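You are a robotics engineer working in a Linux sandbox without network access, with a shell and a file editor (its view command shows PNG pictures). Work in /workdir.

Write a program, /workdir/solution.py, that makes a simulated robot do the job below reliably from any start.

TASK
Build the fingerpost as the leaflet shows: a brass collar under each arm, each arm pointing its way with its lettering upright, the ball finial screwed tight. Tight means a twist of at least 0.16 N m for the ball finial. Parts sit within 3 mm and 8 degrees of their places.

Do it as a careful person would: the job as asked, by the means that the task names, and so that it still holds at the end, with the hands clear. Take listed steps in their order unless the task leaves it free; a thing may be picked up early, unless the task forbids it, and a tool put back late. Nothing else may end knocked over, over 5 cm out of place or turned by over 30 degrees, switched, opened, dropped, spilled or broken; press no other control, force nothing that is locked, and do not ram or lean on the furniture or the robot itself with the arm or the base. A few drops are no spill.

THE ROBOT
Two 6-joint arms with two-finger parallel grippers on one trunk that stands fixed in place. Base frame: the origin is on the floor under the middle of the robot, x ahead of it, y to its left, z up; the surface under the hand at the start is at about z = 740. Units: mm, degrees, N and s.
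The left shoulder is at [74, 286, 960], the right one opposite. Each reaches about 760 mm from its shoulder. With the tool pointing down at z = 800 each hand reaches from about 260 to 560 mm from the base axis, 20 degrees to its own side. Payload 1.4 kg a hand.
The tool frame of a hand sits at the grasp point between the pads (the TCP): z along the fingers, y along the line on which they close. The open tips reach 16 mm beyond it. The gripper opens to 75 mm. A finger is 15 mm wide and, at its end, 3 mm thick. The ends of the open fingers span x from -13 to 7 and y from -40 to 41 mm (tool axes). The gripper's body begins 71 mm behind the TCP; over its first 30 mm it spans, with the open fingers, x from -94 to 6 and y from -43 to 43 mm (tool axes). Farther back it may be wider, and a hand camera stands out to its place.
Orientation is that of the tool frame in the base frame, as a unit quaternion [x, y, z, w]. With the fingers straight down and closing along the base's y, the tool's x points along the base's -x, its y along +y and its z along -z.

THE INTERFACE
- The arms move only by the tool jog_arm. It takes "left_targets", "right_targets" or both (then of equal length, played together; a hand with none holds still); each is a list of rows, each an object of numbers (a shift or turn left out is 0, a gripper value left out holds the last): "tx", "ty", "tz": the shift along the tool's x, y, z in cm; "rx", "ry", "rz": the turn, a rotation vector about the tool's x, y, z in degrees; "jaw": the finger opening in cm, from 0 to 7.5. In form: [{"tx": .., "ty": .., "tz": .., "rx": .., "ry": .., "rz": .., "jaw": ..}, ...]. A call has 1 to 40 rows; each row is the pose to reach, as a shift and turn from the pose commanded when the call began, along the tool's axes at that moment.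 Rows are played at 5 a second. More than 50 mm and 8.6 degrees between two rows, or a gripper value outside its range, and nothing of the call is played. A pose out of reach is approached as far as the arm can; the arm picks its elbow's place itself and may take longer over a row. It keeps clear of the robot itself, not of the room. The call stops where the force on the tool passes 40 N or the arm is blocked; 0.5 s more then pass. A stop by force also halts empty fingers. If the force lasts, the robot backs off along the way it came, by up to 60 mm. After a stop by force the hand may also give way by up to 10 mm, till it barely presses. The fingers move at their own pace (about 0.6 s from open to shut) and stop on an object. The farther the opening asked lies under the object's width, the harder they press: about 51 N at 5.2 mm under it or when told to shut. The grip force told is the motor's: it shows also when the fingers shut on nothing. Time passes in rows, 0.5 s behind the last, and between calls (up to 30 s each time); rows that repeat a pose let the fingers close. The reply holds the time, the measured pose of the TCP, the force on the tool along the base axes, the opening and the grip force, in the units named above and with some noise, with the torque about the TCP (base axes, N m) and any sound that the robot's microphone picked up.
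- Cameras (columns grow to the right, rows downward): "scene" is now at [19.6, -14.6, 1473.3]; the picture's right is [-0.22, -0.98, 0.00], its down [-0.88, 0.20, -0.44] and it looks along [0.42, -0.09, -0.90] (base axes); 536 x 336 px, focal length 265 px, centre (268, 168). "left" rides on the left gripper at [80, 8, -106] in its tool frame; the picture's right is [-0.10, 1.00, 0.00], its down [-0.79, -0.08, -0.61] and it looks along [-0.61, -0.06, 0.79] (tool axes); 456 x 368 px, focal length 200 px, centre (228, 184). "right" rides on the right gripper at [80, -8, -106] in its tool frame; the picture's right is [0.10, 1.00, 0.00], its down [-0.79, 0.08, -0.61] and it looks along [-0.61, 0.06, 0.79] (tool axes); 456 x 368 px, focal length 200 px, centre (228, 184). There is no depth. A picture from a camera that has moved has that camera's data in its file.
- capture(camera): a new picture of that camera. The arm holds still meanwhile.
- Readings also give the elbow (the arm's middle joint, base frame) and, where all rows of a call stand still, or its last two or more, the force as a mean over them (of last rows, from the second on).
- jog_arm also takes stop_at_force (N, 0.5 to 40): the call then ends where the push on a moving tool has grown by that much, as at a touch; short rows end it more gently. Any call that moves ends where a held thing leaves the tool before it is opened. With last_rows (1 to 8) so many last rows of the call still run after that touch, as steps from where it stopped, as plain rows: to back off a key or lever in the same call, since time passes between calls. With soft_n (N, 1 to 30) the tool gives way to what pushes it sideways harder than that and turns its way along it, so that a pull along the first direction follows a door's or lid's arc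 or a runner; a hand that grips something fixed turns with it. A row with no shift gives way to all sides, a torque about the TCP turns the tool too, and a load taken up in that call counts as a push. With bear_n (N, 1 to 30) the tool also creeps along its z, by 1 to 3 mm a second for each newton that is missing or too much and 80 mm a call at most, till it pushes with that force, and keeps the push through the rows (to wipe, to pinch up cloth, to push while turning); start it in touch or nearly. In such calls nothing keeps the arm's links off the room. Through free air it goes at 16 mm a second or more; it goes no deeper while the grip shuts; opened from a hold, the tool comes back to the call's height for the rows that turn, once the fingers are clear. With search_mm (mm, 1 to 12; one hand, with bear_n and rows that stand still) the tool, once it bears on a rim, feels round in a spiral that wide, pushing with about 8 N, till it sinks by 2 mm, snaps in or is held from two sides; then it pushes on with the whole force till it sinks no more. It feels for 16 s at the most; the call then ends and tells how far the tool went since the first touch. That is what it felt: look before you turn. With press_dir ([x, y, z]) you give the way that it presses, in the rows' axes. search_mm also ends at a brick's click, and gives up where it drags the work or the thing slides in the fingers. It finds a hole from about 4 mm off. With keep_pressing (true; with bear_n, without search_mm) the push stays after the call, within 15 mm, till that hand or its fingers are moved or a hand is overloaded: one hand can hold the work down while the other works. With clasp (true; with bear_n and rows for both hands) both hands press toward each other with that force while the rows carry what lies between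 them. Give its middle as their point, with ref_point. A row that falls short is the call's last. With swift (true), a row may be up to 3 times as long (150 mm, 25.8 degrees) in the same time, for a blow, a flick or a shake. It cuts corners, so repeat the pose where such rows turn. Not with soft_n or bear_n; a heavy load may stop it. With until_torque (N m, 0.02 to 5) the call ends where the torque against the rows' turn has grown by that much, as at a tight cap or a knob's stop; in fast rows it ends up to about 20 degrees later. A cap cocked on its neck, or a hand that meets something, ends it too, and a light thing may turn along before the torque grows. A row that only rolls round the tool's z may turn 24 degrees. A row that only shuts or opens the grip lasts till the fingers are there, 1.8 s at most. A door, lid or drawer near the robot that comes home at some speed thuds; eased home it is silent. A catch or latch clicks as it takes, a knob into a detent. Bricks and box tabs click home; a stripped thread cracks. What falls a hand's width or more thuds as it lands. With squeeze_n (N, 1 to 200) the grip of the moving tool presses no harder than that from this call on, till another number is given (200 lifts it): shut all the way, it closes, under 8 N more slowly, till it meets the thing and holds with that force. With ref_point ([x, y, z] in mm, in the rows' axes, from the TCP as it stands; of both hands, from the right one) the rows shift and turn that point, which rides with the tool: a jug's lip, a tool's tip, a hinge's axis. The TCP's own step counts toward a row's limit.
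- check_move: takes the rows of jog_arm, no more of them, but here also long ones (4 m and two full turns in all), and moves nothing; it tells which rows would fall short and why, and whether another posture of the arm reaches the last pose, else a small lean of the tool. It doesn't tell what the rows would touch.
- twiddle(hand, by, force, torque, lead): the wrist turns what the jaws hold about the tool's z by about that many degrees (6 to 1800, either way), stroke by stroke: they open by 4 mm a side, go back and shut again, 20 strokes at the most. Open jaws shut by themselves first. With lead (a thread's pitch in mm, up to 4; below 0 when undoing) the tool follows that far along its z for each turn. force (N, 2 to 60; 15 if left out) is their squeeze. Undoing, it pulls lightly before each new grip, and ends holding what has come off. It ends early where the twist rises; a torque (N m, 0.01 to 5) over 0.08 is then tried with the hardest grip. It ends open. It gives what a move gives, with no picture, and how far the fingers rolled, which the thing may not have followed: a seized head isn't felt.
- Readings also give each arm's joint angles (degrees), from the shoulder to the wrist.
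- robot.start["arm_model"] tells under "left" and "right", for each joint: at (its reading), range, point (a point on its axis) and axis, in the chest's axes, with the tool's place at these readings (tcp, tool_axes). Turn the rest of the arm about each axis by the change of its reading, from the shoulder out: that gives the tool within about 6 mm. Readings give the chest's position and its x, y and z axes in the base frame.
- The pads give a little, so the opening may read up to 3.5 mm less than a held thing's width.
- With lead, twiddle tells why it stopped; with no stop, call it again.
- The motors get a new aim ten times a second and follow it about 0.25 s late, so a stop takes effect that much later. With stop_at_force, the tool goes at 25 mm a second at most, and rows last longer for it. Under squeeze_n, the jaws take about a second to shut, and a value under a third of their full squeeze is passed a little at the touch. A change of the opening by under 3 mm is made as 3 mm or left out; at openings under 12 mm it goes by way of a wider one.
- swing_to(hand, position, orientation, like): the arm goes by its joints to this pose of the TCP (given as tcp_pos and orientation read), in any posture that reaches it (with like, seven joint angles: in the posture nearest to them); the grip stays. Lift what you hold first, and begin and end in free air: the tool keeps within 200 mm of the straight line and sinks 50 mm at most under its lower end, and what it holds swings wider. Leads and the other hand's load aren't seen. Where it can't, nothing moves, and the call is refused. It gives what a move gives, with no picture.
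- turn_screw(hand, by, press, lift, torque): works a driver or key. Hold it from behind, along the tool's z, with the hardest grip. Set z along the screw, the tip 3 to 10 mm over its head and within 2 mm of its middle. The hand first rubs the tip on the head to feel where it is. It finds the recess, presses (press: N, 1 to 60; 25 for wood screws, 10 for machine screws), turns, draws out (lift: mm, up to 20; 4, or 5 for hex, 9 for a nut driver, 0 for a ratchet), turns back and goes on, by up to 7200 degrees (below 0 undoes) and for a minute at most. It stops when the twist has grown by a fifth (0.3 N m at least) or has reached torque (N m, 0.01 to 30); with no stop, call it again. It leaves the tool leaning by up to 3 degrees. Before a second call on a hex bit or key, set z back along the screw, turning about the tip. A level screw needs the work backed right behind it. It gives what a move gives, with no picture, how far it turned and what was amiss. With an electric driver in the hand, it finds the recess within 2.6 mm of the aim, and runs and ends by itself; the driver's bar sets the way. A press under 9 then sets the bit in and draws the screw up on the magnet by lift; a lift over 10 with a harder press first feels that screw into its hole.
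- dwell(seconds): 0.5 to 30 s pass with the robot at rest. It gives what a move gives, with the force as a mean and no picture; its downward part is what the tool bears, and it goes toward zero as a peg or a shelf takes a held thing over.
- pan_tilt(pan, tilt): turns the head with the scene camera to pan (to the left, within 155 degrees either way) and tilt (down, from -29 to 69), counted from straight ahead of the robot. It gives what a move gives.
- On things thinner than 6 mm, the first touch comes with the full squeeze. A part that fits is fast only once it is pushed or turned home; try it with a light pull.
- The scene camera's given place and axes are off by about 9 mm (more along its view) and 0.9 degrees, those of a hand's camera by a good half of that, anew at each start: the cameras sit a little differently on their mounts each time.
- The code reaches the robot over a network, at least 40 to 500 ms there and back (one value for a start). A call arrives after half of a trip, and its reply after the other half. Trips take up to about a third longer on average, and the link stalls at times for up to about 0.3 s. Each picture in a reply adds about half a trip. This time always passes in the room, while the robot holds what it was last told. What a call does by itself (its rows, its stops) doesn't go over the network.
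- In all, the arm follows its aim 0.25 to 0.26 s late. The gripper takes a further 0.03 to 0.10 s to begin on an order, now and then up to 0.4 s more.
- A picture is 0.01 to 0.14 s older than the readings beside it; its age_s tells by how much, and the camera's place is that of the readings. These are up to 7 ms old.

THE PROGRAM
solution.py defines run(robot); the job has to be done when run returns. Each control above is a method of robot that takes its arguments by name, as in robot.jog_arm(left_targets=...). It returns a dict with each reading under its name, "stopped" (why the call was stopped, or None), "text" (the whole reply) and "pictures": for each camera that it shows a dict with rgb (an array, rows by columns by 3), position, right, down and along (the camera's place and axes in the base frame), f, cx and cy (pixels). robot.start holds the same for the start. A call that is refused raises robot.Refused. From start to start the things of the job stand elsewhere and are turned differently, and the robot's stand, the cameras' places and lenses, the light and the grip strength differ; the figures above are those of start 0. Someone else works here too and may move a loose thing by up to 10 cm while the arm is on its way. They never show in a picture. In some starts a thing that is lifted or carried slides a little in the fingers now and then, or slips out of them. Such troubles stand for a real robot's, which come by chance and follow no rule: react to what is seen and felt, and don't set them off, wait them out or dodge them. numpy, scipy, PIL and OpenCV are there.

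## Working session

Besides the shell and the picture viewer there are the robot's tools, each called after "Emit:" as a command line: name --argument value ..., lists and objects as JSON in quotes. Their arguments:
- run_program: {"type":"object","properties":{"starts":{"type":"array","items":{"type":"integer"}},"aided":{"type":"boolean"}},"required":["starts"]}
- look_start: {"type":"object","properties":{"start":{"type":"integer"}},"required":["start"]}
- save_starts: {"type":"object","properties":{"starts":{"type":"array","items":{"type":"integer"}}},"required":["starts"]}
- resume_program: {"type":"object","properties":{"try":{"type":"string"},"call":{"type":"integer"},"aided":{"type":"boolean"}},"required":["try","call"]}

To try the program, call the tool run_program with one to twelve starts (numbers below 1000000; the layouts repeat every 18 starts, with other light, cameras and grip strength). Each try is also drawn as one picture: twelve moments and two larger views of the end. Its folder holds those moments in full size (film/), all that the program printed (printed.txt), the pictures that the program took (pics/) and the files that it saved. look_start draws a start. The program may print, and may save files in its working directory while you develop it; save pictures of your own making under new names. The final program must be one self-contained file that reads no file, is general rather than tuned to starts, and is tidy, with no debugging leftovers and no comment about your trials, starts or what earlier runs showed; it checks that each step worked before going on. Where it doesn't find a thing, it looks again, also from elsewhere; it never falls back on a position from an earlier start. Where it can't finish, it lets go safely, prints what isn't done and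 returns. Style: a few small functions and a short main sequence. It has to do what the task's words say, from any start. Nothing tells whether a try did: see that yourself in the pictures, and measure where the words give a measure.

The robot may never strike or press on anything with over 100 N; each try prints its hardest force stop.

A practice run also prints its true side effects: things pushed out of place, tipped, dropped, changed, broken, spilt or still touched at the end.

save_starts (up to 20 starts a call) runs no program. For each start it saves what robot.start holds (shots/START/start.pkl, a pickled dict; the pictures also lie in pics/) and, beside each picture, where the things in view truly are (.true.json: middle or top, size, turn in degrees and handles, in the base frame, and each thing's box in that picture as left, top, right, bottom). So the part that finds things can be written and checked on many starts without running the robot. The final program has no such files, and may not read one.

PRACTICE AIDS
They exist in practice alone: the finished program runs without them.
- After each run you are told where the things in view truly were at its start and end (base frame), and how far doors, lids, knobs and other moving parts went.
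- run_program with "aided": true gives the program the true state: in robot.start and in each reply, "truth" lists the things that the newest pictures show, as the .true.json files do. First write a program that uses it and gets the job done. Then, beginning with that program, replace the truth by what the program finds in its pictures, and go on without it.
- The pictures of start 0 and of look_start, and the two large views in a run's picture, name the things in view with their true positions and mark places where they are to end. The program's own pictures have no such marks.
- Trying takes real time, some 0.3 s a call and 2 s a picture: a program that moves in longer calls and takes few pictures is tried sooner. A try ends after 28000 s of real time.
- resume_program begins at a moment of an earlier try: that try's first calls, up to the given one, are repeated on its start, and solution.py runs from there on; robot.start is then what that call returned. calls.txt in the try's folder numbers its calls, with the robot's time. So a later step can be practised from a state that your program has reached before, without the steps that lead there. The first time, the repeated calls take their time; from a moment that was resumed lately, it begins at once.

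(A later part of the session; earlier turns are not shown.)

```bash
cd /workdir; cat src/p4_calibrate.py src/p5_plan.py
```

```text
from p3_bench import *
# ---------------------------------------------------------------- calibration

def fingertips(views):
    """The pixels of the open fingers' tips: the highest that stay dark while the hand moves."""
    shades = np.percentile([view.rgb.mean(2) / np.median(view.rgb[:130]) for view in views], 80, axis=0)
    tips = []
    for left in (130, 228):
        patch = shades[120:200, left:left + 100]
        dark = patch < (np.percentile(patch, 4) + np.median(patch[:25])) / 2
        _, labels, stats, _ = cv2.connectedComponentsWithStats(np.uint8(dark))
        rows, columns = np.nonzero(labels == 1 + stats[1:, cv2.CC_STAT_AREA].argmax())
        tips.append((left + columns[rows == rows.min()].mean(), 120 + rows.min()))
    return np.array(tips)


def solve_errors(hand, sightings, foot, spread):
    """Finds the readings' errors and the foot's place from (joints, view, foot as seen); tells if they agree."""
    joints, views, seen = zip(*sightings)
    start, tips, values = foot.pose, fingertips(views), np.zeros(24)
    spreads = np.append(ERROR_SPREAD, [spread, spread, 0.01, 0.01, 0.01, spread / 4])

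    def misfits(values):
        hand.correct(values[:18])
        foot.pose = nudged(start, values[18:])
        for view, pose in zip(views, hand.camera(np.array(joints))):
            view.pose = pose
        fixed = views[0].pixels(apply(hand.links(joints[0])[-1], grid([6.5], (-39, 39), [15])))
        return np.append(edge_misfits(views, matches, foot.pose), fixed - tips)

    first_matches = [edge_matches(view, part, (), 3) for view, part in zip(views, seen)]
    matches = first_matches
    for scales in ((30, 15, 8, 4, 2), (2, 1.5), (1.5, 1.5)):
        worth = np.concatenate([match[3] * 12 / (len(match[3]) + 40) for match in matches] + [[2] * 4])
        values = solve(misfits, worth, values, spreads, scales)
        misfits(values)
        matches = [edge_matches(view, foot, (), 3) for view in views]
    worst = max(np.median(abs(edge_misfits([view], [match], foot.pose))) for view, match in zip(views, first_matches))
    dbg('calibrated', hand.name, 'worst %.2f' % worst, 'chi %.1f' % norm(values / spreads), hand.error, error=foot)  # dev
    return worst < 2.5 and norm(values / spreads) < 6.5


def varied(joints, count):
    """The indices of postures that differ much from each other, in the order of the wrist's roll."""
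    chosen = [RANDOM.integers(len(joints))]
    while len(chosen) < count:
        chosen.append(norm((joints[:, None] - joints[chosen]) * (2, 1, 1, 1, 1, 0.7), axis=2).min(1).argmax())
    return sorted(set(chosen), key=lambda index: joints[index, 5])


def calibrate(bench, hand, foot, spread):
    """Looks at the foot from many postures to learn where the hand and its camera truly are."""
    sightings = []
    bench.park(bench.other(hand))
    poses, _ = bench.vantages(hand, foot.middle, leaning(HEADINGS, range(-10, 41, 10)),
                              [(30, 0, 120), (60, 0, 110), (50, 0, 180)], bench.things(hand))
    joints = hand.joints_for(poses)
    easy = (joints[:, 2] > 38) & (hand.strain(poses) < 0.3) & (abs(joints[:, 5]) < 85)
    if easy.sum() < 8:
        raise Trouble('no places to look at the foot from')
    for index in varied(joints[easy], 8):
        hand.travel(poses[easy][index], bench.things(hand))
        view = hand.look()
        guesses = nudged(foot.pose, RANDOM.normal(0, 1, (1500, 6)) * [20, 20, 8, 0, 0, 4])
        seen = Thing('foot', likeliest(view, 'foot', guesses, np.array([5, 5, 5, 1.5, 1.5, 2]))[1])
        share = fit([view], seen, [10, 10, 10, 5, 5, 5], reaches=(6, 4, 3, 2, 2))
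        dbg('cal', hand.joints, round(share, 2), step_to(foot.pose, seen.pose))  # dev
        if share > 0.5:
            sightings.append((hand.joints, view, seen))
    save('cal', views=[s[1] for s in sightings], joints=[s[0] for s in sightings], seen=[s[2] for s in sightings], mount=hand.mount, foot=foot)  # dev
    hand.calibrated = len(sightings) > 4 and solve_errors(hand, sightings, foot, spread)
    if not hand.calibrated:
        hand.correct(np.zeros(18))
        raise Trouble('the pictures of the foot do not agree')
    plates = sum(likeness(view, 'foot', foot.pose @ twins('foot')) for _, view, _ in sightings)
    foot.pose = foot.pose @ twins('foot')[np.argmax(plates)]


def get_bearings(bench):
    """Calibrates both hands and the head on the foot, and finds all the parts."""
    bench.fixed = []
    bench.survey()
    foot = bench.loose[0]
    for hand, spread in zip(bench.hands, (15, 2)):
        calibrate(bench, hand, foot, spread)
    bench.head_error += at(foot.pose) - at(bench.spot(bench.overview(), 'foot').pose)
    dbg('head error', bench.head_error)  # dev
    if norm(bench.head_error) > 50:
        bench.head_error = np.zeros(3)
        raise Trouble('the foot has moved')
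    bench.fixed = []
    bench.survey()
from p4_calibrate import *
# ---------------------------------------------------------------- choosing grips

SPARE, LIFT = 22, 45  # the opening beyond a part's width; the height of the way down to it


class Grips:
    """The ways to hold a part: tool poses in its frame, openings, and the costs of taking and of fitting it so."""

    def __init__(self, kind):
        around, sides = np.arange(-180, 180, 5), range(0, 360, 90)
        blade, across = grid((45, 75, 100), [0], [0]), leaning((0, 180), around)
        families = {  # width, points held, turns, depth of the point between the fingers, fit for building
            'foot': [(38, 33 * Z, leaning(sides, range(0, 41, 5)), 5, True)],
            'post': [(12, -135 * Z, leaning(sides, around), depth, True) for depth in (6, 12)],
            'collar': [(26, 0 * Z, leaning(HEADINGS, around), 13.5, True)],
            'finial': [(32, 0 * Z, leaning(HEADINGS, around), 6, True)],
        }.get(kind, [(24, 0 * Z, across, 6, True), (12, blade, across, 6, False),
                     (26, blade, turn(X, 90) @ across, 7, False)])
        rows = [(pad, depth, width + SPARE, building) for width, points, turns, depth, building in families
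                for pad in products(frame(points), turns)]
        self.pads, self.depths, self.openings, building = map(np.array, zip(*rows))
        self.kind, self.poses = kind, self.pads @ frame(-X - np.outer(self.depths, Z))
        self.taking = np.where(self.fitting(self.poses, self.openings), 0, np.inf)
        lean = np.degrees(np.arccos(np.clip(-self.poses[:, 2, 2], -1, 1)))
        best = {'post': 72, 'foot': 20}.get(kind, 30)
        suits = building & (self.poses[:, 2, 0] <= 0.01) & (abs(lean - best) < 21)
        self.building = np.where(suits, self.taking + ((lean - best) / 15) ** 2, np.inf)

    def fitting(self, poses, openings):
        """Which grips keep the hand clear of the part itself."""
        return clearance(poses, hand_spheres(openings.max()), [Thing(self.kind, np.eye(4))]) > 5

    def add_awkward(self, pose, efforts_at, count=40000):
        """Adds grips askew, at the very tips or with little play, for a part that can't be taken otherwise."""
        index = RANDOM.choice(np.flatnonzero((pose @ self.poses)[:, 2, 2] < -0.45), count)
        turns = RANDOM.normal(0, 1, (count, 3)) * (20, 4, 20)
        depths, narrow = RANDOM.uniform(self.depths[index], 13.5), RANDOM.integers(0, 2, count)
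        heights = RANDOM.uniform(0, 5 * (self.kind in ARMS), count)
        tools = raised(pose @ self.pads[index] @ frame(rotation=turns) @ frame(-X - np.outer(depths, Z)), heights)
        skews = (norm(turns[:, ::2], axis=1) / 14) ** 2 * (self.kind != 'finial')
        costs = skews + (depths - self.depths[index]) ** 2 / 25 + 2 * narrow
        openings, poses = self.openings[index] - 10 * narrow, inv(pose) @ tools
        totals = costs + efforts_at(tools, openings).min(0)
        best = np.argsort(totals)[:min(250, np.isfinite(totals).sum())]
        best = best[self.fitting(poses[best], openings[best])] if len(best) else best
        self.poses, self.openings = np.vstack([self.poses, poses[best]]), np.append(self.openings, openings[best])
        self.taking, self.building = np.append(self.taking, costs[best]), np.append(self.building, best + np.inf)


def efforts(bench, tools, openings, things, level=TABLE, rise=LIFT):
    """For each hand and tool pose, the cost of gripping there after coming down by `rise`."""
    costs = np.full((2, len(tools)), np.inf)
    for opening in np.unique(openings):
        narrow, wide = hand_spheres(opening - 12), hand_spheres(opening)
        tips, body = np.vstack([narrow[narrow[:, 3] < 5], wide[wide[:, 3] < 5]]), wide[wide[:, 3] >= 5]
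        above = np.flatnonzero((openings == opening) & (tools[:, 2, 2] < 0))
        above = above[headroom(tools[above], body) > level - TABLE + 5]
        above = above[headroom(tools[above], tips) > level - TABLE - 0.5]
        for number, hand in enumerate(bench.hands if len(above) else ()):
            strain = hand.strain(raised(tools[above, None], np.array([0, rise]))).max(1)
            index, strain = above[np.isfinite(strain)], strain[np.isfinite(strain)]
            if len(index):
                links = hand.links(hand.joints_for(tools[index]))
                wider = np.min([clearance(tools[index], body, things), arm_gaps(links, things, 5),
                                clearance(raised(tools[index], rise), body, things),
                                2 * (headroom(tools[index], body) + TABLE - level)], 0)
                gaps = np.minimum(clearance(tools[index], tips, things), wider / 2 - 1)
                costs[number, index] = np.where(gaps > 0.5, strain + 5 * np.exp(-abs(gaps) / 3), np.inf)
    return costs


def resting_places(bench, thing, count=40):
    """Some poses in which a part could be put down on the bare table."""
    stances = LYING[thing.kind][:1 if thing.kind in ARMS and thing.pose[2, 2] > 0.7 else 2]
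    near, far = bench.room
    places = [place for place in grid(np.arange(near[0] + 70, 580, 20), np.arange(near[1], far[1], 20), [TABLE])
              if bench.level(place) == TABLE]
    poses = []
    for rotation, height in stances:
        stance = frame(height * Z, rotation)
        centred = frame(-Thing(thing.kind, stance).middle * (1, 1, 0)) @ stance
        some = frame(places, np.outer(RANDOM.uniform(0, 360, len(places)), Z)) @ centred
        spheres = part_spheres(thing.kind, np.eye(4))
        spread = apply(some, spheres[:, :3])[..., :2]
        room = np.minimum(clearance(some, spheres, bench.things(but=thing)),
                          np.minimum(spread - near, far - spread).min((1, 2)) + 15)
        poses += [some[i] for i in np.argsort(RANDOM.uniform(0, 20, len(some)) - room)[:count] if room[i] > 15]
    return poses


def plan(bench, thing, goals, rise):
    """The next move on a part's way to a goal: hand, grip, opening, target, and whether that is the goal.

    Where no grip suits both ends, the way leads by resting places on the table.
    """
    grips, things = Grips(thing.kind), bench.things(but=thing)

    def efforts_here(tools, openings):
        return efforts(bench, tools, openings, things, bench.level(thing.middle))

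    def costs_at(poses, extra, rise=LIFT):
        costs, usable = np.full((len(poses), 2, len(extra)), np.inf), np.isfinite(extra)
        for cost, pose in zip(costs, poses):
            tools = pose @ grips.poses[usable]
            cost[:, usable] = extra[usable] + efforts(bench, tools, grips.openings[usable], things, rise=rise)
        return costs

    whim = bench.retrying * RANDOM.normal(0, 0.7, 3)  # after a trouble, another grip may do better
    grips.taking = grips.taking + abs(grips.poses[:, :3, 2] @ whim)
    taking = grips.taking + efforts_here(thing.pose @ grips.poses, grips.openings)
    if taking.min() > 2 or thing.kind == 'finial' and thing.pose[2, 2] < 0.7:
        grips.add_awkward(thing.pose, efforts_here)
        taking = grips.taking + efforts_here(thing.pose @ grips.poses, grips.openings)
    targets, costs = list(goals), costs_at(goals, grips.building, rise)
    if np.min(taking + costs) > 7:
        rests = resting_places(bench, thing)
        staging, onward = costs_at(rests, grips.taking / 10), costs.min(0)
        for _ in range(2):
            via_rests = staging + (5 + (staging + onward).min((1, 2)))[:, None, None]
            onward = np.minimum(onward, via_rests.min(0))
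        far = norm(at(np.array(rests)) - at(thing.pose), axis=1) / 300
        targets, costs = targets + rests, np.concatenate([costs, via_rests + far[:, None, None]])
    if not np.isfinite(np.min(taking + costs)):
        raise Trouble(f'no way to take the {thing.kind} part')
    target, hand, grip = np.unravel_index(np.argmin(taking + costs), costs.shape)
    dbg('plan', thing.kind, 'hand', hand, 'cost %.1f' % np.min(taking + costs), 'take %.1f/%.1f' % (taking[hand, grip], grips.taking[grip]), 'w', grips.openings[grip], 'final' if target < len(goals) else 'stage', at(targets[target]), 'q', bench.hands[hand].joints_for(thing.pose @ grips.poses[grip]).round(), bench.hands[hand].joints_for(targets[target] @ grips.poses[grip]).round())  # dev
    return bench.hands[hand], grips.poses[grip], grips.openings[grip], targets[target], target < len(goals)
```

```bash
cd /workdir; cat src/p6_steps.py src/p7_main.py
```

```text
from p5_plan import *
# ---------------------------------------------------------------- taking and putting down

def approach(bench, hand, thing, grip, opening):
    """Brings the open fingers round a part, after a last look from just above it."""
    bench.park(bench.other(hand))
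    hand.travel(raised(thing.pose @ grip, LIFT), bench.things(hand))
    hand.release = opening
    hand.jaw(opening)
    hand.settle(raised(thing.pose @ grip, LIFT - 10), 3)
    seen, view = Thing(thing.kind, thing.pose), hand.look()
    share = measure([view], seen, [3.5, 3.5, 1, 0.5, 0.5, 2], bench.built, at(thing.pose @ grip))
    dbg('pregrasp', thing.kind, round(share, 2), 'like %.2f' % likeness(view, thing.kind, seen.pose[None])[0], step_to(thing.pose, seen.pose), error=seen, view=view)  # dev
    if share < 0.5:
        raise Trouble(f'the {thing.kind} part is not where it was')
    thing.pose = seen.pose
    hand.settle(raised(thing.pose @ grip, 16), 1.5)
    hand.settle(thing.pose @ grip, 1, 3)
    dbg('  grip', step_to(hand.pose, thing.pose @ grip), hand.force)  # dev
    if norm(at(hand.pose) - at(thing.pose @ grip)) > 9:
        raise Trouble(f'the fingers do not get round the {thing.kind} part')


def pick(bench, hand, thing, grip, opening):
    approach(bench, hand, thing, grip, opening)
    hand.jaw(0)
    if hand.opening < 6:
        raise Trouble(f'the fingers missed the {thing.kind} part')
    bench.loose.remove(thing)
    hand.held, hand.source = Thing(thing.kind, inv(grip)), thing.pose
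    hand.settle(raised(hand.pose, LIFT), 8, 3)
    dbg('  lifted', hand.opening, hand.force)  # dev


def inspect(hand):
    """Measures how the part lies in the fingers."""
    view, seen = hand.look(), Thing(hand.held.kind, hand.held.pose)
    view.pose = inv(hand.pose) @ view.pose
    share = measure([view], seen, [2, 1, 2, 0.7, 5, 0.7], pivot=8 * Z)
    dbg('  inspect', round(share, 2), step_to(hand.held.pose, seen.pose))  # dev
    if share > 0.4:
        hand.held = seen


def let_go(hand):
    """Opens the fingers and draws them back."""
    hand.held = None
    hand.jaw(hand.release)
    hand.release = None
    hand.move(hand.pose @ frame(-50 * Z))


def put(bench, hand, target):
    """Sets the held part down on the table."""
    hand.travel(hand.holding_at(raised(target, LIFT)), bench.things(hand))
    if hand.held.kind == 'finial' or target[2, 0] > 0.7:
        inspect(hand)
    hand.settle(hand.holding_at(raised(target, 10)), 2, 3)
    hand.move(hand.holding_at(raised(target, -4)), 4)
    dbg('  put', step_to(hand.load.pose, target), hand.force)  # dev
    bench.loose.append(Thing(hand.held.kind, target))
    let_go(hand)


def take(bench, kind, goals, rise=LIFT):
    """Takes a part with a grip that suits one of the goals; gives the hand and that goal."""
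    for _ in range(5):
        thing = bench.find(kind)
        hand, grip, opening, target, is_goal = plan(bench, thing, goals, rise)
        pick(bench, hand, thing, grip, opening)
        if is_goal:
            return hand, target
        put(bench, hand, target)
    raise Trouble(f'the {kind} part does not come to lie within reach')


# ---------------------------------------------------------------- fitting parts together

HOVER, GUIDED = 22, 50  # how far above its socket a part is measured, and how far down the post it is led


def side_views(bench, hand, point):
    """Two pictures of the point under the held part, about at right angles; the other hand helps."""
    watcher, views = bench.other(hand), []
    turns = products(leaning(HEADINGS, range(35, 86, 10)), turn(Z, (-90, 0, 90)))
    lowered = [Thing(thing.kind, raised(thing.pose, -30)) for thing in (Thing('hand', hand.pose), hand.load)]
    poses, strain = bench.vantages(watcher, point, turns, grid([55], [0], (55, 90, 130, 180)),
                                   bench.things(watcher) + lowered)
    rays = point - at(poses @ watcher.mount)
    ways, slopes = np.radians(yaw_of(rays)), -rays[:, 2] / norm(rays, axis=1)
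    eyes, own_eye, screens = point - rays, at(hand.pose @ hand.mount), [Thing('hand', hand.pose), hand.load]
    around = point + grid((-14, 14), (-14, 14), (-10, 10))
    costs = (strain + norm(rays, axis=1) / 80 + 10 * (slopes - 0.4) ** 2
             + 4 * np.mean([hidden(eyes, spot, screens) for spot in around], 0))
    if hand.held.kind == 'post' or hidden(point - grid([0], [0], (0, 10, 20)), own_eye, [hand.load]).mean() > 0.5:
        pairs = costs + costs[:, None] + 6 * np.cos(ways - ways[:, None]) ** 2
        chosen = np.unravel_index(pairs.argmin(), pairs.shape)
    else:
        chosen = [np.argmin(costs + 6 * np.cos(ways - np.radians(yaw_of(point - own_eye))) ** 2)]
    for index in chosen:
        watcher.travel(poses[index], bench.things(watcher))
        views.append(watcher.look())
        views[-1].cover(fingers(hand.opening) + [BODY], hand.pose, 3)
    dbg('  views', *[(round(np.degrees(ways[i])), round(norm(rays[i])), round(float(costs[i]), 1)) for i in chosen], 'own', yaw_of(point - at(hand.pose @ hand.mount)).round())  # dev
    return views if len(views) == 2 else views + [hand.look()]


def align(bench, hand, base, point):
    """Measures the held part against the base, whose socket is at the point; gives the correction."""
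    views, part, above = side_views(bench, hand, point), hand.load, frame(point + HOVER * Z)
    save('align', views=views, part=part, base=base, point=point, built=bench.built, tool=hand.pose)  # dev
    others = [thing for thing in bench.built if thing is not base]
    for view in views:
        seen = Thing(base.kind, base.pose)
        share = measure([view], seen, [3.5, 3.5, 2, 0.7, 0.7, 3], others + [part], point)
        dbg('  base', base.kind, round(share, 2), step_to(frame(point), seen.pose @ inv(base.pose) @ frame(point)))  # dev
        if share < 0.35:
            raise Trouble(f'the {base.kind} part is not where it was')
        view.pose = frame(point - apply(seen.pose @ inv(base.pose), point[None])[0]) @ view.pose
    share = measure(views, part, [4, 4, 3, 2.5, 2.5, 2.5], bench.built, at(above))
    step = step_to(above, part.pose @ inv(hand.load.pose) @ above)
    dbg('  part', part.kind, round(share, 2), step, rel=(part, base))  # dev
    if share < 0.35:
        raise Trouble(f'the {part.kind} part is not seen in the fingers')
    hand.held.pose = inv(hand.pose) @ part.pose
    return step


def wiggle(depth):
    """Steps that press down by the depth while circling and rocking a little."""
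    phases = np.linspace(0, 4 * np.pi, 13)[1:]
    east, north = 2 * np.sin(phases / 4) * [np.cos(phases), np.sin(phases)]
    return np.c_[east, north, -np.minimum(2 * phases, depth), 0 * east, 0 * east, 1.5 * north]


def enter(bench, hand, base, socket, rim):
    """Lowers the held part until it has sunk past the pose in which it would rest on the socket's rim."""
    kind = hand.held.kind
    hover = 12 if kind == 'finial' else HOVER  # a finial that has caught lifts the post with it
    hand.travel(hand.holding_at(raised(rim, HOVER + 8)), bench.things(hand))
    presses = 0
    for attempt in range(7):
        hand.settle(hand.holding_at(raised(rim, hover)), 1.5, 3)
        step = align(bench, hand, base, socket)
        if attempt < 2 and max(norm(step[:3]) / 7, norm(step[3:]) / 4) > 1:
            continue
        aim = hand.holding_at(nudged(rim, RANDOM.normal(0, 0.25 * presses, 6) * (1, 1, 0, 0, 0, 3)))
        for height in (17, 13, 10, 7, 4, 2, 0)[2 * (hover < HOVER):]:
            hand.move(raised(aim, height))
        dbg('  at rim', step_to(rim, hand.load.pose), hand.force)  # dev
        hand.source = None if kind == 'finial' else hand.source
        hand.trace(nudged(hand.pose, wiggle(10), socket))
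        dbg('  pressed', step_to(rim, hand.load.pose), hand.force)  # dev
        if at(rim)[2] - at(hand.load.pose)[2] > (1.8 - 0.4 * presses if kind == 'finial' else 4):
            hand.source = None
            return bench.park(bench.other(hand))
        presses += 1
        hand.trace(raised(hand.pose, np.linspace(0, hover + 4, 4)[1:]))
    raise Trouble(f'the {kind} part does not go on')


def fit_on(bench, part):
    """Takes a part, enters it at its socket and leads it toward its seat; gives the hand."""
    index, height = {'post': (0, BOSS), 'finial': (-1, POST_TOP + STUD)}.get(part.kind, (1, POST_TOP))
    base, socket = bench.built[index], at(bench.built[0].pose) + height * Z
    rim = raised(part.pose, socket[2] - corners_of(part.kind)[:, 2].min() - at(part.pose)[2])
    depth = min(at(rim)[2] - at(part.pose)[2], GUIDED)
    hand, goal = take(bench, part.kind, raised(rim, -depth) @ twins(part.kind), depth + HOVER + 8)
    enter(bench, hand, base, socket, raised(goal, depth))
    if part.kind != 'finial':
        hand.move(hand.holding_at(goal), 6)
        dbg('  lowered', step_to(goal, hand.load.pose), hand.force)  # dev
    return hand


def sits(bench, part):
    """Tells by looks from the side whether the part is on the fingerpost, in its place."""
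    for hand in sorted(bench.hands, key=lambda hand: norm(at(hand.pose) - at(part.pose))):
        seen, view = Thing(part.kind, part.pose), bench.look_at(hand, at(part.pose), 70, 50)
        share = measure([view], seen, [2.5, 2.5, 3, 0.7, 0.7, 3], bench.built)
        looks = 0.25 if part.kind == 'post' else likeness(view, part.kind, seen.pose[None])[0]
        dbg('  seat', part.kind, round(share, 2), round(looks, 2), step_to(part.pose, seen.pose), error=seen, view=view)  # dev
        if share + looks > 0.85:
            return True
    return False


# ---------------------------------------------------------------- screwing the finial on

STROKE, PITCH, PLAY = 105, 1, 3.5  # a stroke's turn, the thread's pitch, the post's turn either way in the foot
SQUEEZE = 23  # the fingers then slip on the ball at about twice the twist asked for


def clockwise(pose, ball, angle):
    return nudged(pose, np.outer(np.linspace(0, -angle, 15), (0, 0, 0, 0, 0, 1)), ball)


def easiest_arc(hand, ball):
    """The tool's poses along the easiest stroke round the ball."""
    starts = products(frame(ball), leaning(HEADINGS, (30, 35, 40)), frame(-X - 6 * Z))
    arcs = clockwise(starts[:, None], ball, STROKE)
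    return arcs[np.argmin(hand.strain(arcs).max(1) - starts[:, 2, 0])]


def stroke(hand, arc, grip=True):
    """Goes back to the arc's start with open fingers, grips and turns; gives the twist at its end."""
    hand.jaw(hand.release)
    hand.trace(arc[np.argmin(norm(step_to(hand.pose, arc)[:, 3:], axis=1))::-1])
    hand.settle(arc[0], 1.5, 3)
    if grip:
        hand.jaw(0, SQUEEZE)
        if hand.opening < 24:
            raise Trouble('the finial is not on the stud')
    hand.trace(arc[1:])
    dbg('  stroke', hand.opening, hand.moment.round(2).tolist(), hand.force, step_to(arc[-1], hand.pose))  # dev
    return hand.moment[2]


def screw(hand, ball, seat):
    """Turns the finial down until, in two strokes running, its twist is well over what the job asks."""
    arc = easiest_arc(hand, ball)
    twists = [stroke(hand, arc, grip=False)]
    for count in range(1, 36):
        sunk = np.clip(ball[2] - seat[2], 0, count * PITCH * STROKE / 360)
        twists.append(stroke(hand, raised(arc, -sunk)))
        if count > 1 and min(twists[-2:]) > np.median(twists[:-2]) + 0.2:
            return
    raise Trouble('the finial does not get tight')


def ease_back(bench, hand, finial):
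    """Turns the post back from the end of its play, with a grip too light to undo the finial."""
    seen = Thing('finial', finial.pose)
    hand.jaw(hand.release)
    hand.trace(clockwise(hand.pose, at(seen.pose), -20)[7::7])
    share = measure([hand.look()], seen, [3, 3, 1, 0.3, 0.3, 0.3], bench.built)
    dbg('  ease', round(share, 2), step_to(finial.pose, seen.pose), error=seen)  # dev
    if share > 0.5:
        hand.settle(frame(at(seen.pose) - at(hand.pose @ frame(X + 6 * Z))) @ hand.pose, 0.7, 3)
        hand.jaw(0, SQUEEZE / 2)
        hand.trace(clockwise(hand.pose, at(seen.pose), -PLAY)[7::7])
from p6_steps import *
# ---------------------------------------------------------------- the steps of the leaflet

def place_foot(bench):
    """Sets the foot where both hands reach the top of the post, unless it stands so already."""
    bench.loose, bench.built, bench.due = bench.built + bench.loose, [], []
    foot = next(thing for thing in bench.loose if thing.kind == 'foot')
    ideal = np.array([max(385, bench.room[0][0] + 60), 0, TABLE])
    places = frame(ideal + grid(range(0, 41, 10), range(-80, 81, 10), [0]))
    room = clearance(places, part_spheres('foot', np.eye(4)) + (0, 0, 0, 20), bench.things(but=foot))
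    goals = places[np.argmax(np.minimum(room, 15) - norm(at(places) - ideal, axis=1) / 3)] @ twins('foot')
    if norm(step_to(foot.pose, goals), axis=1).min() > 12:
        put(bench, *take(bench, 'foot', goals))
    foot = bench.find('foot')
    if norm(step_to(foot.pose, goals), axis=1).min() > 20:
        raise Trouble('the foot is not where it was put')
    bench.loose.remove(foot)
    bench.built.append(foot)


def add_part(bench, kind, height, way=0):
    """Fits the post, a collar or an arm; after a trouble it may have slid to its place already."""
    if not (bench.retrying and bench.built and sits(bench, bench.expect(kind, height, way))):
        if kind == 'post':
            place_foot(bench)
        part = bench.expect(kind, height, way)
        let_go(fit_on(bench, part))
        if not sits(bench, part):
            raise Trouble(f'the {kind} part is not in its place')
    bench.count_in()


def add_finial(bench):
    finial = bench.expect('finial', POST_TOP + 26.5)
    if bench.retrying and sits(bench, finial):
        hand, seen = bench.right, Thing('finial', raised(finial.pose, 3))
        approach(bench, hand, seen, inv(seen.pose) @ easiest_arc(hand, at(seen.pose))[0], 32 + SPARE)
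        ball = at(seen.pose)
    else:
        hand = fit_on(bench, finial)
        ball = at(hand.load.pose)
        rest = (yaw_of(hand.pose[:3, 2]) - yaw_of(easiest_arc(hand, ball)[-1, :3, 2]) + 180) % 360 - 180
        hand.trace(clockwise(hand.pose, ball, np.clip(rest, 10, STROKE)))
        hand.held = None
    screw(hand, ball, at(finial.pose))
    ease_back(bench, hand, finial)
    let_go(hand)
    if not sits(bench, finial):
        raise Trouble('the finial is not in its place')
    bench.count_in()


def leaflet():
    """The steps in their order: a name, a function and its arguments."""
    steps = [('find the parts', get_bearings), ('fit the post', add_part, 'post', POST_TOP)]
    for tier, (colour, way) in enumerate(ARMS.items()):
        steps += [(f'fit the collar under the {colour} arm', add_part, 'collar', BOSS + TIER * tier + 6),
                  (f'fit the {colour} arm', add_part, colour, BOSS + TIER * tier + 25, way)]
    return steps + [('screw the finial tight', add_finial), ('move the hands clear', Bench.park)]


# ---------------------------------------------------------------- the main sequence

def free_hands(bench):
    """After a trouble: a part still in the fingers goes back to where it lay, and the hands back off."""
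    for hand in sorted(bench.hands, key=lambda hand: bool(hand.held)):
        if hand.held:
            hand.jaw(0)
        if hand.held and hand.opening > 6 and hand.source is not None:
            bench.park(bench.other(hand))
            if hand.gaps(hand.joints[None], bench.things(hand))[0] < 15:
                hand.settle(raised(hand.pose, 30), 5, 3)
            put(bench, hand, hand.source)
        elif hand.release:
            let_go(hand)


def insist(bench, name, step, *arguments):
    """Does a step; after a trouble it looks at everything anew and tries again. Tells whether it is done."""
    for attempt in range(6):
        bench.retrying = attempt > 0
        try:
            if bench.retrying:
                free_hands(bench)
                if bench.built:
                    bench.follow_foot()
                bench.survey()
            step(bench, *arguments)
            return True
        except Trouble as trouble:
            dbg('TROUBLE', name, trouble)  # dev
            print(f'{name}: {trouble}')
    return False


def withdraw(bench):
    """Lets go of what is still held and moves the hands clear, as far as that can be done."""
    for action in (free_hands, free_hands, Bench.park):
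        try:
            action(bench)
        except Trouble as trouble:
            print(f'while withdrawing: {trouble}')


def run(robot):
    bench, steps = Bench(robot), leaflet()
    bench, steps = dev_start(bench, steps)  # dev
    while steps and insist(bench, *steps[0]):
        steps.pop(0)
        checkpoint(bench, len(steps))  # dev
    if steps:
        withdraw(bench)
        print('Not done:', ', '.join(step[0] for step in steps))
    else:
        print('The fingerpost is built.')
```

```bash
cd /workdir; cat dev/harness.py dev/pic.py dev/show.py dev/ctx.sh dev/build.py dev/ed.py; cat solution.py; ls runs | tail -30
```

```text
"""dev only: truth comparison, logging, checkpoints"""
import builtins,time,os,copy
from truth import *
def out(*a):
    with open('log.txt','a') as f: print(*a,file=f)
class Spy:
    def __init__(s,robot): s._r=robot; s.start=robot.start; s.Refused=robot.Refused; s.n=0; s.t=0; s.truth=[]; s.last=None; s.was={}; s.pics=[]
    def moved(s):
        for t in s.raw:
            n=t['name']; c=np.array(t['centre'],float)
            if 'collar' in n and 'tray' not in n or t.get('size') is None: continue
            now=(c,t['yaw'],t['tilt']); o=s.was.get(n)
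            if o is None: s.was[n]=now
            elif c[2]<775 and o[0][2]<775 and (norm(c-o[0])>4 or 'tray' in n and abs(o[1]-t['yaw'])>1.5): out('      [%d] MOVED %s'%(s.n,n),o,'->',now); s.was[n]=now
            elif c[2]>=775 or o[0][2]>=775: s.was[n]=now
    def __getattr__(s,k):
        f=getattr(s._r,k)
        def g(**a):
            r=f(**a); s.n+=1; s.t=r.get('time',s.t)
            if 'truth' in r and k=='capture': T=r['truth']; s.raw=T if isinstance(T,list) else T['things']; s.truth=things_of(s.raw); s.moved()
            if k=='capture': s.pics.append((s.n,a['camera'],r['pictures'][a['camera']]))
            else:
                s.last=r
                x=[l for l in r['text'].split('\n') if l and not l.startswith(('stops so far','left_','right_','left joints','right joints','time','chest','head'))]
                if x and not (k=='check_move' and 'short' not in r['text']): out('      [%d] %s'%(s.n,' | '.join(x)[:200]))
            del s.pics[:-3]
            return r
        return g
SPY=[None]; OFF=[np.zeros(3)]; SAVED=[0]
def true_of(t):
    c=[u for u in SPY[0].truth if u.kind==t.kind]
    return min(c,key=lambda u:norm(u.middle-t.middle)) if c else None
def err(t):
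    u=true_of(t)
    if u is None: return ''
    d=t.middle-u.middle; ax=2 if t.kind in('post','finial') else 0
    a=np.degrees(np.arccos(np.clip(t.pose[:3,ax]@u.pose[:3,ax],-1,1)))
    return 'ERR %s'%(d-OFF[0])+('' if t.kind in('collar','finial','tray') else ' %.1f'%a)
def save(tag,**k):
    for v in k.values():
        for w in (v if isinstance(v,list) else [v]):
            if hasattr(w,'shades'): w.shades={}; w.__dict__.pop('edges',None)
    def small(v):
        if isinstance(v,list): return [small(w) for w in v]
        if hasattr(v,'shades'): w=copy.copy(v); w.rgb=np.float16(v.rgb); w.neutral=(np.dstack([-np.diff(np.log(v.rgb+.05)),np.log(v.rgb+.05).max(2)])-v.tints)[0,0]; w.tints=None; w.free=np.uint8(v.free); return w.__dict__
        if hasattr(v,'kind'): return (v.kind,v.pose)
        return v
    os.makedirs('d',exist_ok=True); SAVED[0]+=1
    pickle.dump({a:small(b) for a,b in dict(k,truth=SPY[0].truth).items()},open('d/%04d_%s.pkl'%(SPY[0].n,tag),'wb'))
def dbg(*a,error=None,view=None,rel=None):
    if rel and true_of(rel[0]) and true_of(rel[1]): a=a+('REL',(rel[0].middle-rel[1].middle)-(true_of(rel[0]).middle-true_of(rel[1]).middle),'true',(at(true_of(rel[0]).pose)-at(true_of(rel[1]).pose)))
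    if a[0]=='calibrated' and a[1]=='right' and true_of(error): OFF[0]=error.middle-true_of(error).middle; a=a+('OFF',OFF[0])
    out('%4d %4.0fs'%(SPY[0].n,SPY[0].t),*a,err(error) if error is not None else '')
    if view is not None: save(a[0].strip(),view=view,thing=error)
builtins.dbg=dbg; builtins.save=save
def checkpoint(bench,tag):
    r=bench.robot; bench.robot=None
    for h in bench.hands: h.robot=None
    pickle.dump((bench,r.start,OFF[0],r.n),open('cp_%s.pkl'%tag,'wb')); bench.robot=r
    for h in bench.hands: h.robot=r
    dbg('CHECKPOINT',tag,'cpu %.0f'%time.process_time())
def restore(robot,f):
    bench,st,OFF[0],n=pickle.load(open(f,'rb')); r=SPY[0]=Spy(robot); r.start=st; r.n=n; bench.robot=r
    rep=r.dwell(seconds=.5)
    for h in bench.hands: h.robot=r; h.note(rep)
    return bench
def spy(robot): SPY[0]=Spy(robot); return SPY[0]

RESUME=[None]
def dev_start(bench,steps):
    if RESUME[0]:
        f,n=RESUME[0]; return restore(bench.robot,'/workdir/runs/%s/cp_%s.pkl'%(f,n)),steps[len(steps)-n:]
    bench.robot=spy(bench.robot)
    for h in bench.hands: h.robot=bench.robot
    return bench,steps
builtins.dev_start=dev_start; builtins.checkpoint=checkpoint
def run(robot):
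    import p7_main
    if RESUME[0]: robot.start=pickle.load(open('/workdir/runs/%s/cp_%s.pkl'%RESUME[0],'rb'))[1]
    p7_main.run(robot)
from show import *
from p2_hand import camera_pose
def loadpic(f):
    j=json.load(open(f.replace('.png','.json'))); j=dict(j); j['rgb']=cv2.imread(f)[...,::-1].copy(); return j
def picview(f):
    p=loadpic(f); cam=f.split('_')[-1][:-4]; import os
    return View(p,camera_pose(p),loadpic(os.path.dirname(f)+'/000_%s.png'%cam))
def unview(d):
    v=View.__new__(View); v.__dict__.update(d); v.rgb=np.float32(v.rgb); v.free=np.float32(v.free); v.tints=tints(v.rgb)-v.neutral; v.shades={}; return v
def load(f):
    d=pickle.load(open(f,'rb'))
    def big(v):
        if isinstance(v,list): return [big(w) for w in v]
        if isinstance(v,dict) and 'rgb' in v: return unview(v)
        if isinstance(v,tuple) and len(v)==2 and isinstance(v[0],str): return Thing(*v)
        return v
    return {k:big(v) for k,v in d.items()}
def cpload(run,tag):
    import p3_bench
    b,st,off,n=pickle.load(open('/workdir/runs/%s/cp_%s.pkl'%(run,tag),'rb')); b.start=st; b.off=off; return b
def calview(b,f,opening=75):
    p=loadpic(f); h=b.hands[int('left' in f)]; h.read_pose=camera_pose(p)@inv(h.mount)
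    v=View(p,h.camera(h.joints),b.start['pictures'][h.name]); v.cover(fingers(opening)+[BODY],h.pose,3); return v
from truth import *
from p1_vision import *
def draw(view,things,s=2,col=(0,255,0),im=None,gam=.7):
    if im is None: im=cv2.resize((255*np.clip(view.rgb[...,::-1]*(0.6+0.4*view.free[...,None]),0,1)**gam).astype('u1'),None,fx=s,fy=s,interpolation=cv2.INTER_CUBIC)
    for t in things:
        P=edge_matches(view,t,[],2)[0]
        for x,y in (view.pixels(apply(t.pose,P))+.5)*s-.5: cv2.circle(im,(int(round(x)),int(round(y))),0 if s<4 else 1,col,-1)
    return im
def crop(view,things,r=45,s=4,centre=None,text='',**k):
    im=draw(view,things,s,**k); c=view.pixels((at(things[0].pose) if centre is None else centre)[None])[0]
    im=cv2.getRectSubPix(im,(2*r*s,2*r*s),tuple(float(v) for v in np.clip((c+.5)*s,0,2000))); cv2.putText(im,text,(2,12),0,.45,(0,255,255),1); return im
def sheet(ims,cols,f='/workdir/dev/m0.png'):
    ims=list(ims)
    while len(ims)%cols: ims.append(ims[0]*0)
    cv2.imwrite(f,np.vstack([np.hstack(ims[i:i+cols]) for i in range(0,len(ims),cols)]))
#!/bin/bash
# ctx.sh run before [max]
grep -v " spot \| cal \| stroke \| beside " runs/$1/log.txt | grep -B${2:-6} -m${3:-3} TROUBLE | cut -c1-190
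import glob,re
out=[]
for f in sorted(glob.glob('/workdir/src/p[0-9]_*.py')):
    L=[l for l in open(f).read().rstrip('\n').split('\n') if not l.endswith('# dev') and not re.match(r'from p\d_',l)]
    out.append('\n'.join(L))
open('/workdir/dev/final.py','w').write('\n\n\n'.join(out)+'\n')
def sub(f,a,b):
    f='/workdir/src/'+f; s=open(f).read(); assert s.count(a)==1,(f,a,s.count(a)); open(f,'w').write(s.replace(a,b))
def between(f,a,z,b):
    "replace from a up to (not including) z; z=None: to the end"
    f='/workdir/src/'+f; s=open(f).read(); assert s.count(a)==1,(f,a,s.count(a)); i=s.index(a); j=len(s) if z is None else s.index(z,i+len(a)); open(f,'w').write(s[:i]+b+s[j:])
import sys; sys.path.insert(0,'/workdir/dev')
from harness import *
026_start5
027_start3
028_start0
029_start0
030_start1
030_start12
030_start14
030_start16
030_start2
030_start4
030_start5
030_start6
030_start7
030_start8
031_start16
031_start5
032_start16
032_start5
033_start16
034_start16
035_start1
035_start10
035_start11
035_start12
035_start2
035_start4
035_start6
035_start7
035_start8
035_start9
```

```bash
cd /workdir; for s in 1 2 4 6 7 9 11 12; do echo "== $s"; grep TROUBLE runs/035_start$s/log.txt | cut -c1-130 | head -14; done; grep -h "short" runs/035_start*/log.txt | cut -c1-220 | head -12
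```

```text
== 1
 103  156s TROUBLE fit the post no way to take the post part 
 140  240s TROUBLE fit the post no free way for the right arm 
 797 1332s TROUBLE screw the finial tight the fingers do not get round the finial part 
 804 1344s TROUBLE screw the finial tight no place to look from 
 806 1346s TROUBLE screw the finial tight no place to look from 
 808 1348s TROUBLE screw the finial tight no place to look from 
 810 1351s TROUBLE screw the finial tight no place to look from 
 812 1353s TROUBLE screw the finial tight no place to look from 
== 2
   9    9s TROUBLE find the parts no free way for the right arm 
  16   31s TROUBLE find the parts no free way for the right arm 
  23   53s TROUBLE find the parts no free way for the right arm 
  30   75s TROUBLE find the parts no free way for the right arm 
  37   96s TROUBLE find the parts no free way for the right arm 
  44  116s TROUBLE find the parts no free way for the right arm 
== 4
 399  595s TROUBLE fit the green arm the green part is not where it was 
 445  697s TROUBLE fit the green arm the green part is not where it was 
 455  709s TROUBLE fit the green arm no free way for the right arm 
 521  875s TROUBLE fit the green arm no green part in sight 
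 982 1822s TROUBLE screw the finial tight stopped in row 20 (right hand): the held thing left the tool; the commanded pose is now 
 988 1833s TROUBLE screw the finial tight no place to look from 
 990 1835s TROUBLE screw the finial tight no place to look from 
 992 1837s TROUBLE screw the finial tight no place to look from 
 994 1840s TROUBLE screw the finial tight no place to look from 
 996 1842s TROUBLE screw the finial tight no place to look from 
== 6
 145  183s TROUBLE fit the collar under the blue arm the collar part is not where it was 
 731 1044s TROUBLE screw the finial tight no free way for the left arm 
 734 1044s TROUBLE screw the finial tight no free way for the left arm 
 737 1044s TROUBLE screw the finial tight no free way for the left arm 
 740 1044s TROUBLE screw the finial tight no free way for the left arm 
 743 1044s TROUBLE screw the finial tight no free way for the left arm 
 746 1044s TROUBLE screw the finial tight no free way for the left arm 
== 7
 111  149s TROUBLE fit the post stopped in row 5 (right hand): the held thing left the tool; the commanded pose is now the measure
 183  316s TROUBLE fit the post no post part in sight 
 216  391s TROUBLE fit the post no way to take the post part 
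 286  569s TROUBLE fit the post no post part in sight 
 310  626s TROUBLE fit the post no free way for the right arm 
 331  677s TROUBLE fit the post no way to take the post part 
== 9
 600  839s TROUBLE screw the finial tight no way to take the finial part 
 604  852s TROUBLE screw the finial tight no place to look from 
 606  854s TROUBLE screw the finial tight no place to look from 
 608  856s TROUBLE screw the finial tight no place to look from 
 610  858s TROUBLE screw the finial tight no place to look from 
 612  860s TROUBLE screw the finial tight no place to look from 
== 11
 282  379s TROUBLE fit the blue arm the blue part is not in its place 
 332  520s TROUBLE fit the blue arm no free way for the left arm 
 366  608s TROUBLE fit the blue arm no free way for the left arm 
 427  768s TROUBLE fit the blue arm no blue part in sight 
 489  932s TROUBLE fit the blue arm no blue part in sight 
 533 1038s TROUBLE fit the blue arm no free way for the right arm 
== 12
 253  375s TROUBLE fit the post the post part does not go on 
 407  651s TROUBLE fit the blue arm no free way for the left arm 
 464  757s TROUBLE fit the blue arm no free way for the left arm 
 521  862s TROUBLE fit the blue arm no free way for the left arm 
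 577  955s TROUBLE fit the blue arm no free way for the left arm 
 630 1052s TROUBLE fit the blue arm no free way for the left arm 
 683 1142s TROUBLE fit the blue arm no free way for the left arm 
      [138] right hand would fall short: row 28, 29, 30 (row 28: joint 6 at its end (1 is at the shoulder); short by 5.0 mm and 152.0 degrees; another posture of the arm reaches the last pose)
      [139] right hand would fall short: row 28, 29, 30 (row 28: joint 6 at its end (1 is at the shoulder); short by 5.0 mm and 152.0 degrees; another posture of the arm reaches the last pose)
      [140] right hand would fall short: row 28, 29, 30 (row 28: joint 6 at its end (1 is at the shoulder); short by 5.0 mm and 152.0 degrees; another posture of the arm reaches the last pose)
      [364] left hand would fall short: row 29, 30, 31, 32, 33, 34, 35, 36, 37 (row 29: joint 6 at its end (1 is at the shoulder); short by 9.0 mm and 140.0 degrees; another posture of the arm reaches the last po
      [365] left hand would fall short: row 29, 30, 31, 32, 33, 34 (row 29: joint 6 at its end (1 is at the shoulder); short by 10.0 mm and 141.0 degrees; another posture of the arm reaches the last pose)
      [366] left hand would fall short: row 29, 30, 31, 32, 33, 34 (row 29: joint 6 at its end (1 is at the shoulder); short by 10.0 mm and 151.0 degrees; another posture of the arm reaches the last pose)
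      [531] right hand would fall short: row 38 (row 38: joint 6 at its end (1 is at the shoulder); short by 13.0 mm and 169.0 degrees; another posture of the arm reaches the last pose)
      [532] right hand would fall short: row 28 (row 28: joint 6 at its end (1 is at the shoulder); short by 13.0 mm and 166.0 degrees; another posture of the arm reaches the last pose)
      [533] right hand would fall short: row 28 (row 28: joint 6 at its end (1 is at the shoulder); short by 13.0 mm and 166.0 degrees; another posture of the arm reaches the last pose)
      [405] left hand would fall short: row 31 (row 31: joint 4 at its end (1 is at the shoulder); short by 8.0 mm and 231.0 degrees; another posture of the arm reaches the last pose)
      [406] left hand would fall short: row 37 (row 37: joint 4 at its end (1 is at the shoulder); short by 10.0 mm and 225.0 degrees; another posture of the arm reaches the last pose)
      [407] left hand would fall short: row 30 (row 30: joint 4 at its end (1 is at the shoulder); short by 11.0 mm and 223.0 degrees; another posture of the arm reaches the last pose)
```

```bash
cd /workdir; bash dev/ctx.sh 035_start11 26 2
```

```text
 225  302s   part blue 0.68 [ 4.8  2.9  0.2  2.3 -0.9 -0.1] REL [ 8.4 -0.5 -0.9] true [-3.   2.9 36. ] 
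 232  310s   at rim [ 3.6 -1.8  8.7 -1.3 -1.4  0.1] [ 3.2 -3.9  6.8] 
 233  313s   pressed [ 6.4 -3.6  7.7 -2.1 -2.8 -0.1] [ 0.9 -1.   8.1] 
 237  317s     route 25 1 2 [33.3 37.3] 
 240  320s     route 25 1 2 [36.4 36. ] 
 243  323s   views (38, 198, 3.4) (81, 163, 2.2) own -5.0 
 243  323s   base post 0.88 [-1.   4.1  4.3 -0.2 -0.   0.7] 
 243  323s   base post 0.85 [-2.4 -1.4  1.8 -0.1 -0.3 -1.8] 
 243  323s   part blue 0.51 [ 4.5 -0.8  0.3  1.6 -0.5 -0.3] REL [11.2 -1.5 -1. ] true [-6.   0.9 38. ] 
 250  330s   at rim [ 5.7 -5.1  9.1 -1.4 -2.  -0.4] [ 2.5 -3.3  8.7] 
 251  334s   pressed [ 7.2 -6.2  8.  -2.6 -3.1 -0.5] [-3.3  2.4  6.9] 
 255  338s     route 25 1 2 [39.1 31.1] 
 258  340s     route 25 6 2 [32.4 39.2] 
 261  344s   views (37, 198, 2.8) (81, 163, 2.2) own -5.0 
 261  344s   base post 0.86 [-0.3  4.7  3.8 -0.1  0.1  0.5] 
 261  344s   base post 0.85 [-2.3  0.1  3.2 -0.2 -0.4 -1.5] 
 261  344s   part blue 0.74 [ 5.9  1.3 -2.1 -1.3  2.8 -0.3] REL [16.9 -0.  -0.6] true [-10.    0.9  40. ] 
 268  352s   at rim [-1.  -0.1  1.1 -0.1 -0.1 -1.5] [ 1.5 -1.9  0.4] 
 269  355s   pressed [-1.3  0.3 -9.6 -0.3 -0.1 -1.6] [-0.2 -0.3 -1.3] 
 272  361s   lowered [ 1.2 -1.1  4.3 -0.3 -0.1 -0.4] [0.6 0.2 1.6] 
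      [273] heard: thud
 274  364s     route 25 57 2 [30.  28.9] 
 277  368s   seat blue 0.54 -0.03 [ 4.6  0.4  0.3  0.2  0.  -0.4] ERR [69.4  2.8 59.5] 7.0
 277  368s     route 25 11 2 [25.6 40. ] 
 279  374s     route 25 42 2 [40.  28.1] 
 282  379s   seat blue 0.43 -0.01 [ 2.  -0.6  9.3 -0.   0.2  1. ] ERR [66.8  0.5 68.7] 5.7
 282  379s TROUBLE fit the blue arm the blue part is not in its place 
 282  379s     route 25 18 2 [29.6 40. ] 
 290  393s follow foot 0.85 [ 0.8  3.9 -0.3 -0.  -0.7  0.6] ERR [ 0.4  1.4 -0.4] 1.0
 295  401s     route 25 148 2 [40.  29.9] 
 299  421s   seat blue 0.53 0.02 [-5.3  0.3  3.6  0.  -0.2  1.4] ERR [60.3  4.2 62.5] 4.6
 299  421s     route 25 30 3 [29.4 40. ] 
 305  436s   seat blue 0.57 -0.16 [ 4.4  1.5 10.4 -0.1  0.3 -3.9] ERR [70.2 10.9 69.9] 10.0
 305  436s     route 25 49 3 [24.6 28.2] 
 309  444s locate blue 30 0.33 0.78 ERR [-1.7 -2.   2.7] 2.6
 309  444s locate blue 130 0.33 0.77 ERR [-1.8 -2.   2.8] 2.6
 309  444s     route 25 1 2 [29.6 40. ] 
 316  467s locate blue 30 0.23 0.6 ERR [-27.9  -1.1   3. ] 178.4
 316  467s locate blue 130 0.28 0.7 ERR [48.1  3.3  2.9] 2.0
 323  489s locate blue 30 0.36 0.76 ERR [-2.5  0.1  3.2] 0.9
 323  489s     route 25 5 2 [40.  28.6] 
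 326  496s   read blue 0.41 0.01 ERR [-1.8  5.7  8.5] 0.9
 326  496s     route 25 78 3 [29.  34.4] 
 330  507s   read blue 0.68 0.16 ERR [-1.3 -0.6  3.7] 3.5
 330  507s plan blue hand 1 cost 8.9 take 2.5/0.6 w 34 stage [511.5  82.  753. ] q [-49.  47.  77.  62.   2. -50.] [-27.  56.  59.  57.  -3.  55.] 
 332  520s TROUBLE fit the blue arm no free way for the left arm 
```

```bash
cd /workdir; grep -v " spot \| cal \| stroke \| beside \|route" runs/035_start11/log.txt | awk '$1>=175 && $1<=226 || /\[(17|18|19|2[0-2])[0-9]\]/' | cut -c1-190; ls runs/035_start11/d | grep align
```

```text
 175  234s   base post 0.93 [-1.  -5.   2.9  0.7 -0.4  0.5] 
 175  234s   base post 0.88 [ 1.2  1.6  2.4 -0.1 -0.   0.2] 
 175  234s   part collar 0.9 [-2.7 -3.  -1.9 -0.9  0.8  0.1] REL [ 1.   0.4 -1.4] true [-2. -2. 27.] 
 182  241s   at rim [-0.3  0.2 -0.  -0.1 -0.1 -0.1] [-3.5 -4.1 -1. ] 
 183  244s   pressed [ -0.7  -2.2 -15.3  -0.2   0.2  -0.1] [-1.7 -1.5 -2.1] 
 186  250s   lowered [ 1.4  1.4  5.1  0.1 -0.4 -0.1] [1.7 0.4 2.3] 
      [187] heard: thud
 191  256s   seat collar 0.9 0.69 [ 1.1  0.8  0.6  0.1 -0.1 -0.1] ERR [ 0.8 -2.9  0.5]
 191  256s CHECKPOINT 11 cpu 37 
 196  265s locate blue 30 0.45 0.96 ERR [-4.1 -1.3  1.3] 0.1
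 199  269s   read blue 0.96 0.36 ERR [-3.8 -2.5  2.6] 0.1
 199  269s plan blue hand 1 cost 0.9 take 0.3/0.0 w 46 final [390.8  -0.7 937. ] q [ 10.  56.  58.  58. -26. -78.] [-45.  23.  73.  60. -15. -39.] 
 204  276s pregrasp blue 0.95 like 0.59 [-0.6  0.5  0.6  0.1  0.3  0.3] ERR [-4.5 -0.8  1.7] 0.3
 212  284s   grip [-0.1 -1.6  0.3  0.   0.  -0.2] [ 7.7  0.3 -0.7] 
 215  287s   lifted 23.4 [-2.3 -0.5 -1.6] 
 225  302s   views (38, 198, 3.4) (81, 163, 2.7) own -5.0 
 225  302s   base post 0.9 [-1.2  4.3  4.1 -0.2 -0.   1.6] 
 225  302s   base post 0.79 [-2.1 -2.7  1.9 -0.2 -0.5 -2.4] 
 225  302s   part blue 0.68 [ 4.8  2.9  0.2  2.3 -0.9 -0.1] REL [ 8.4 -0.5 -0.9] true [-3.   2.9 36. ] 
0136_align.pkl
0175_align.pkl
0225_align.pkl
0243_align.pkl
0261_align.pkl
```

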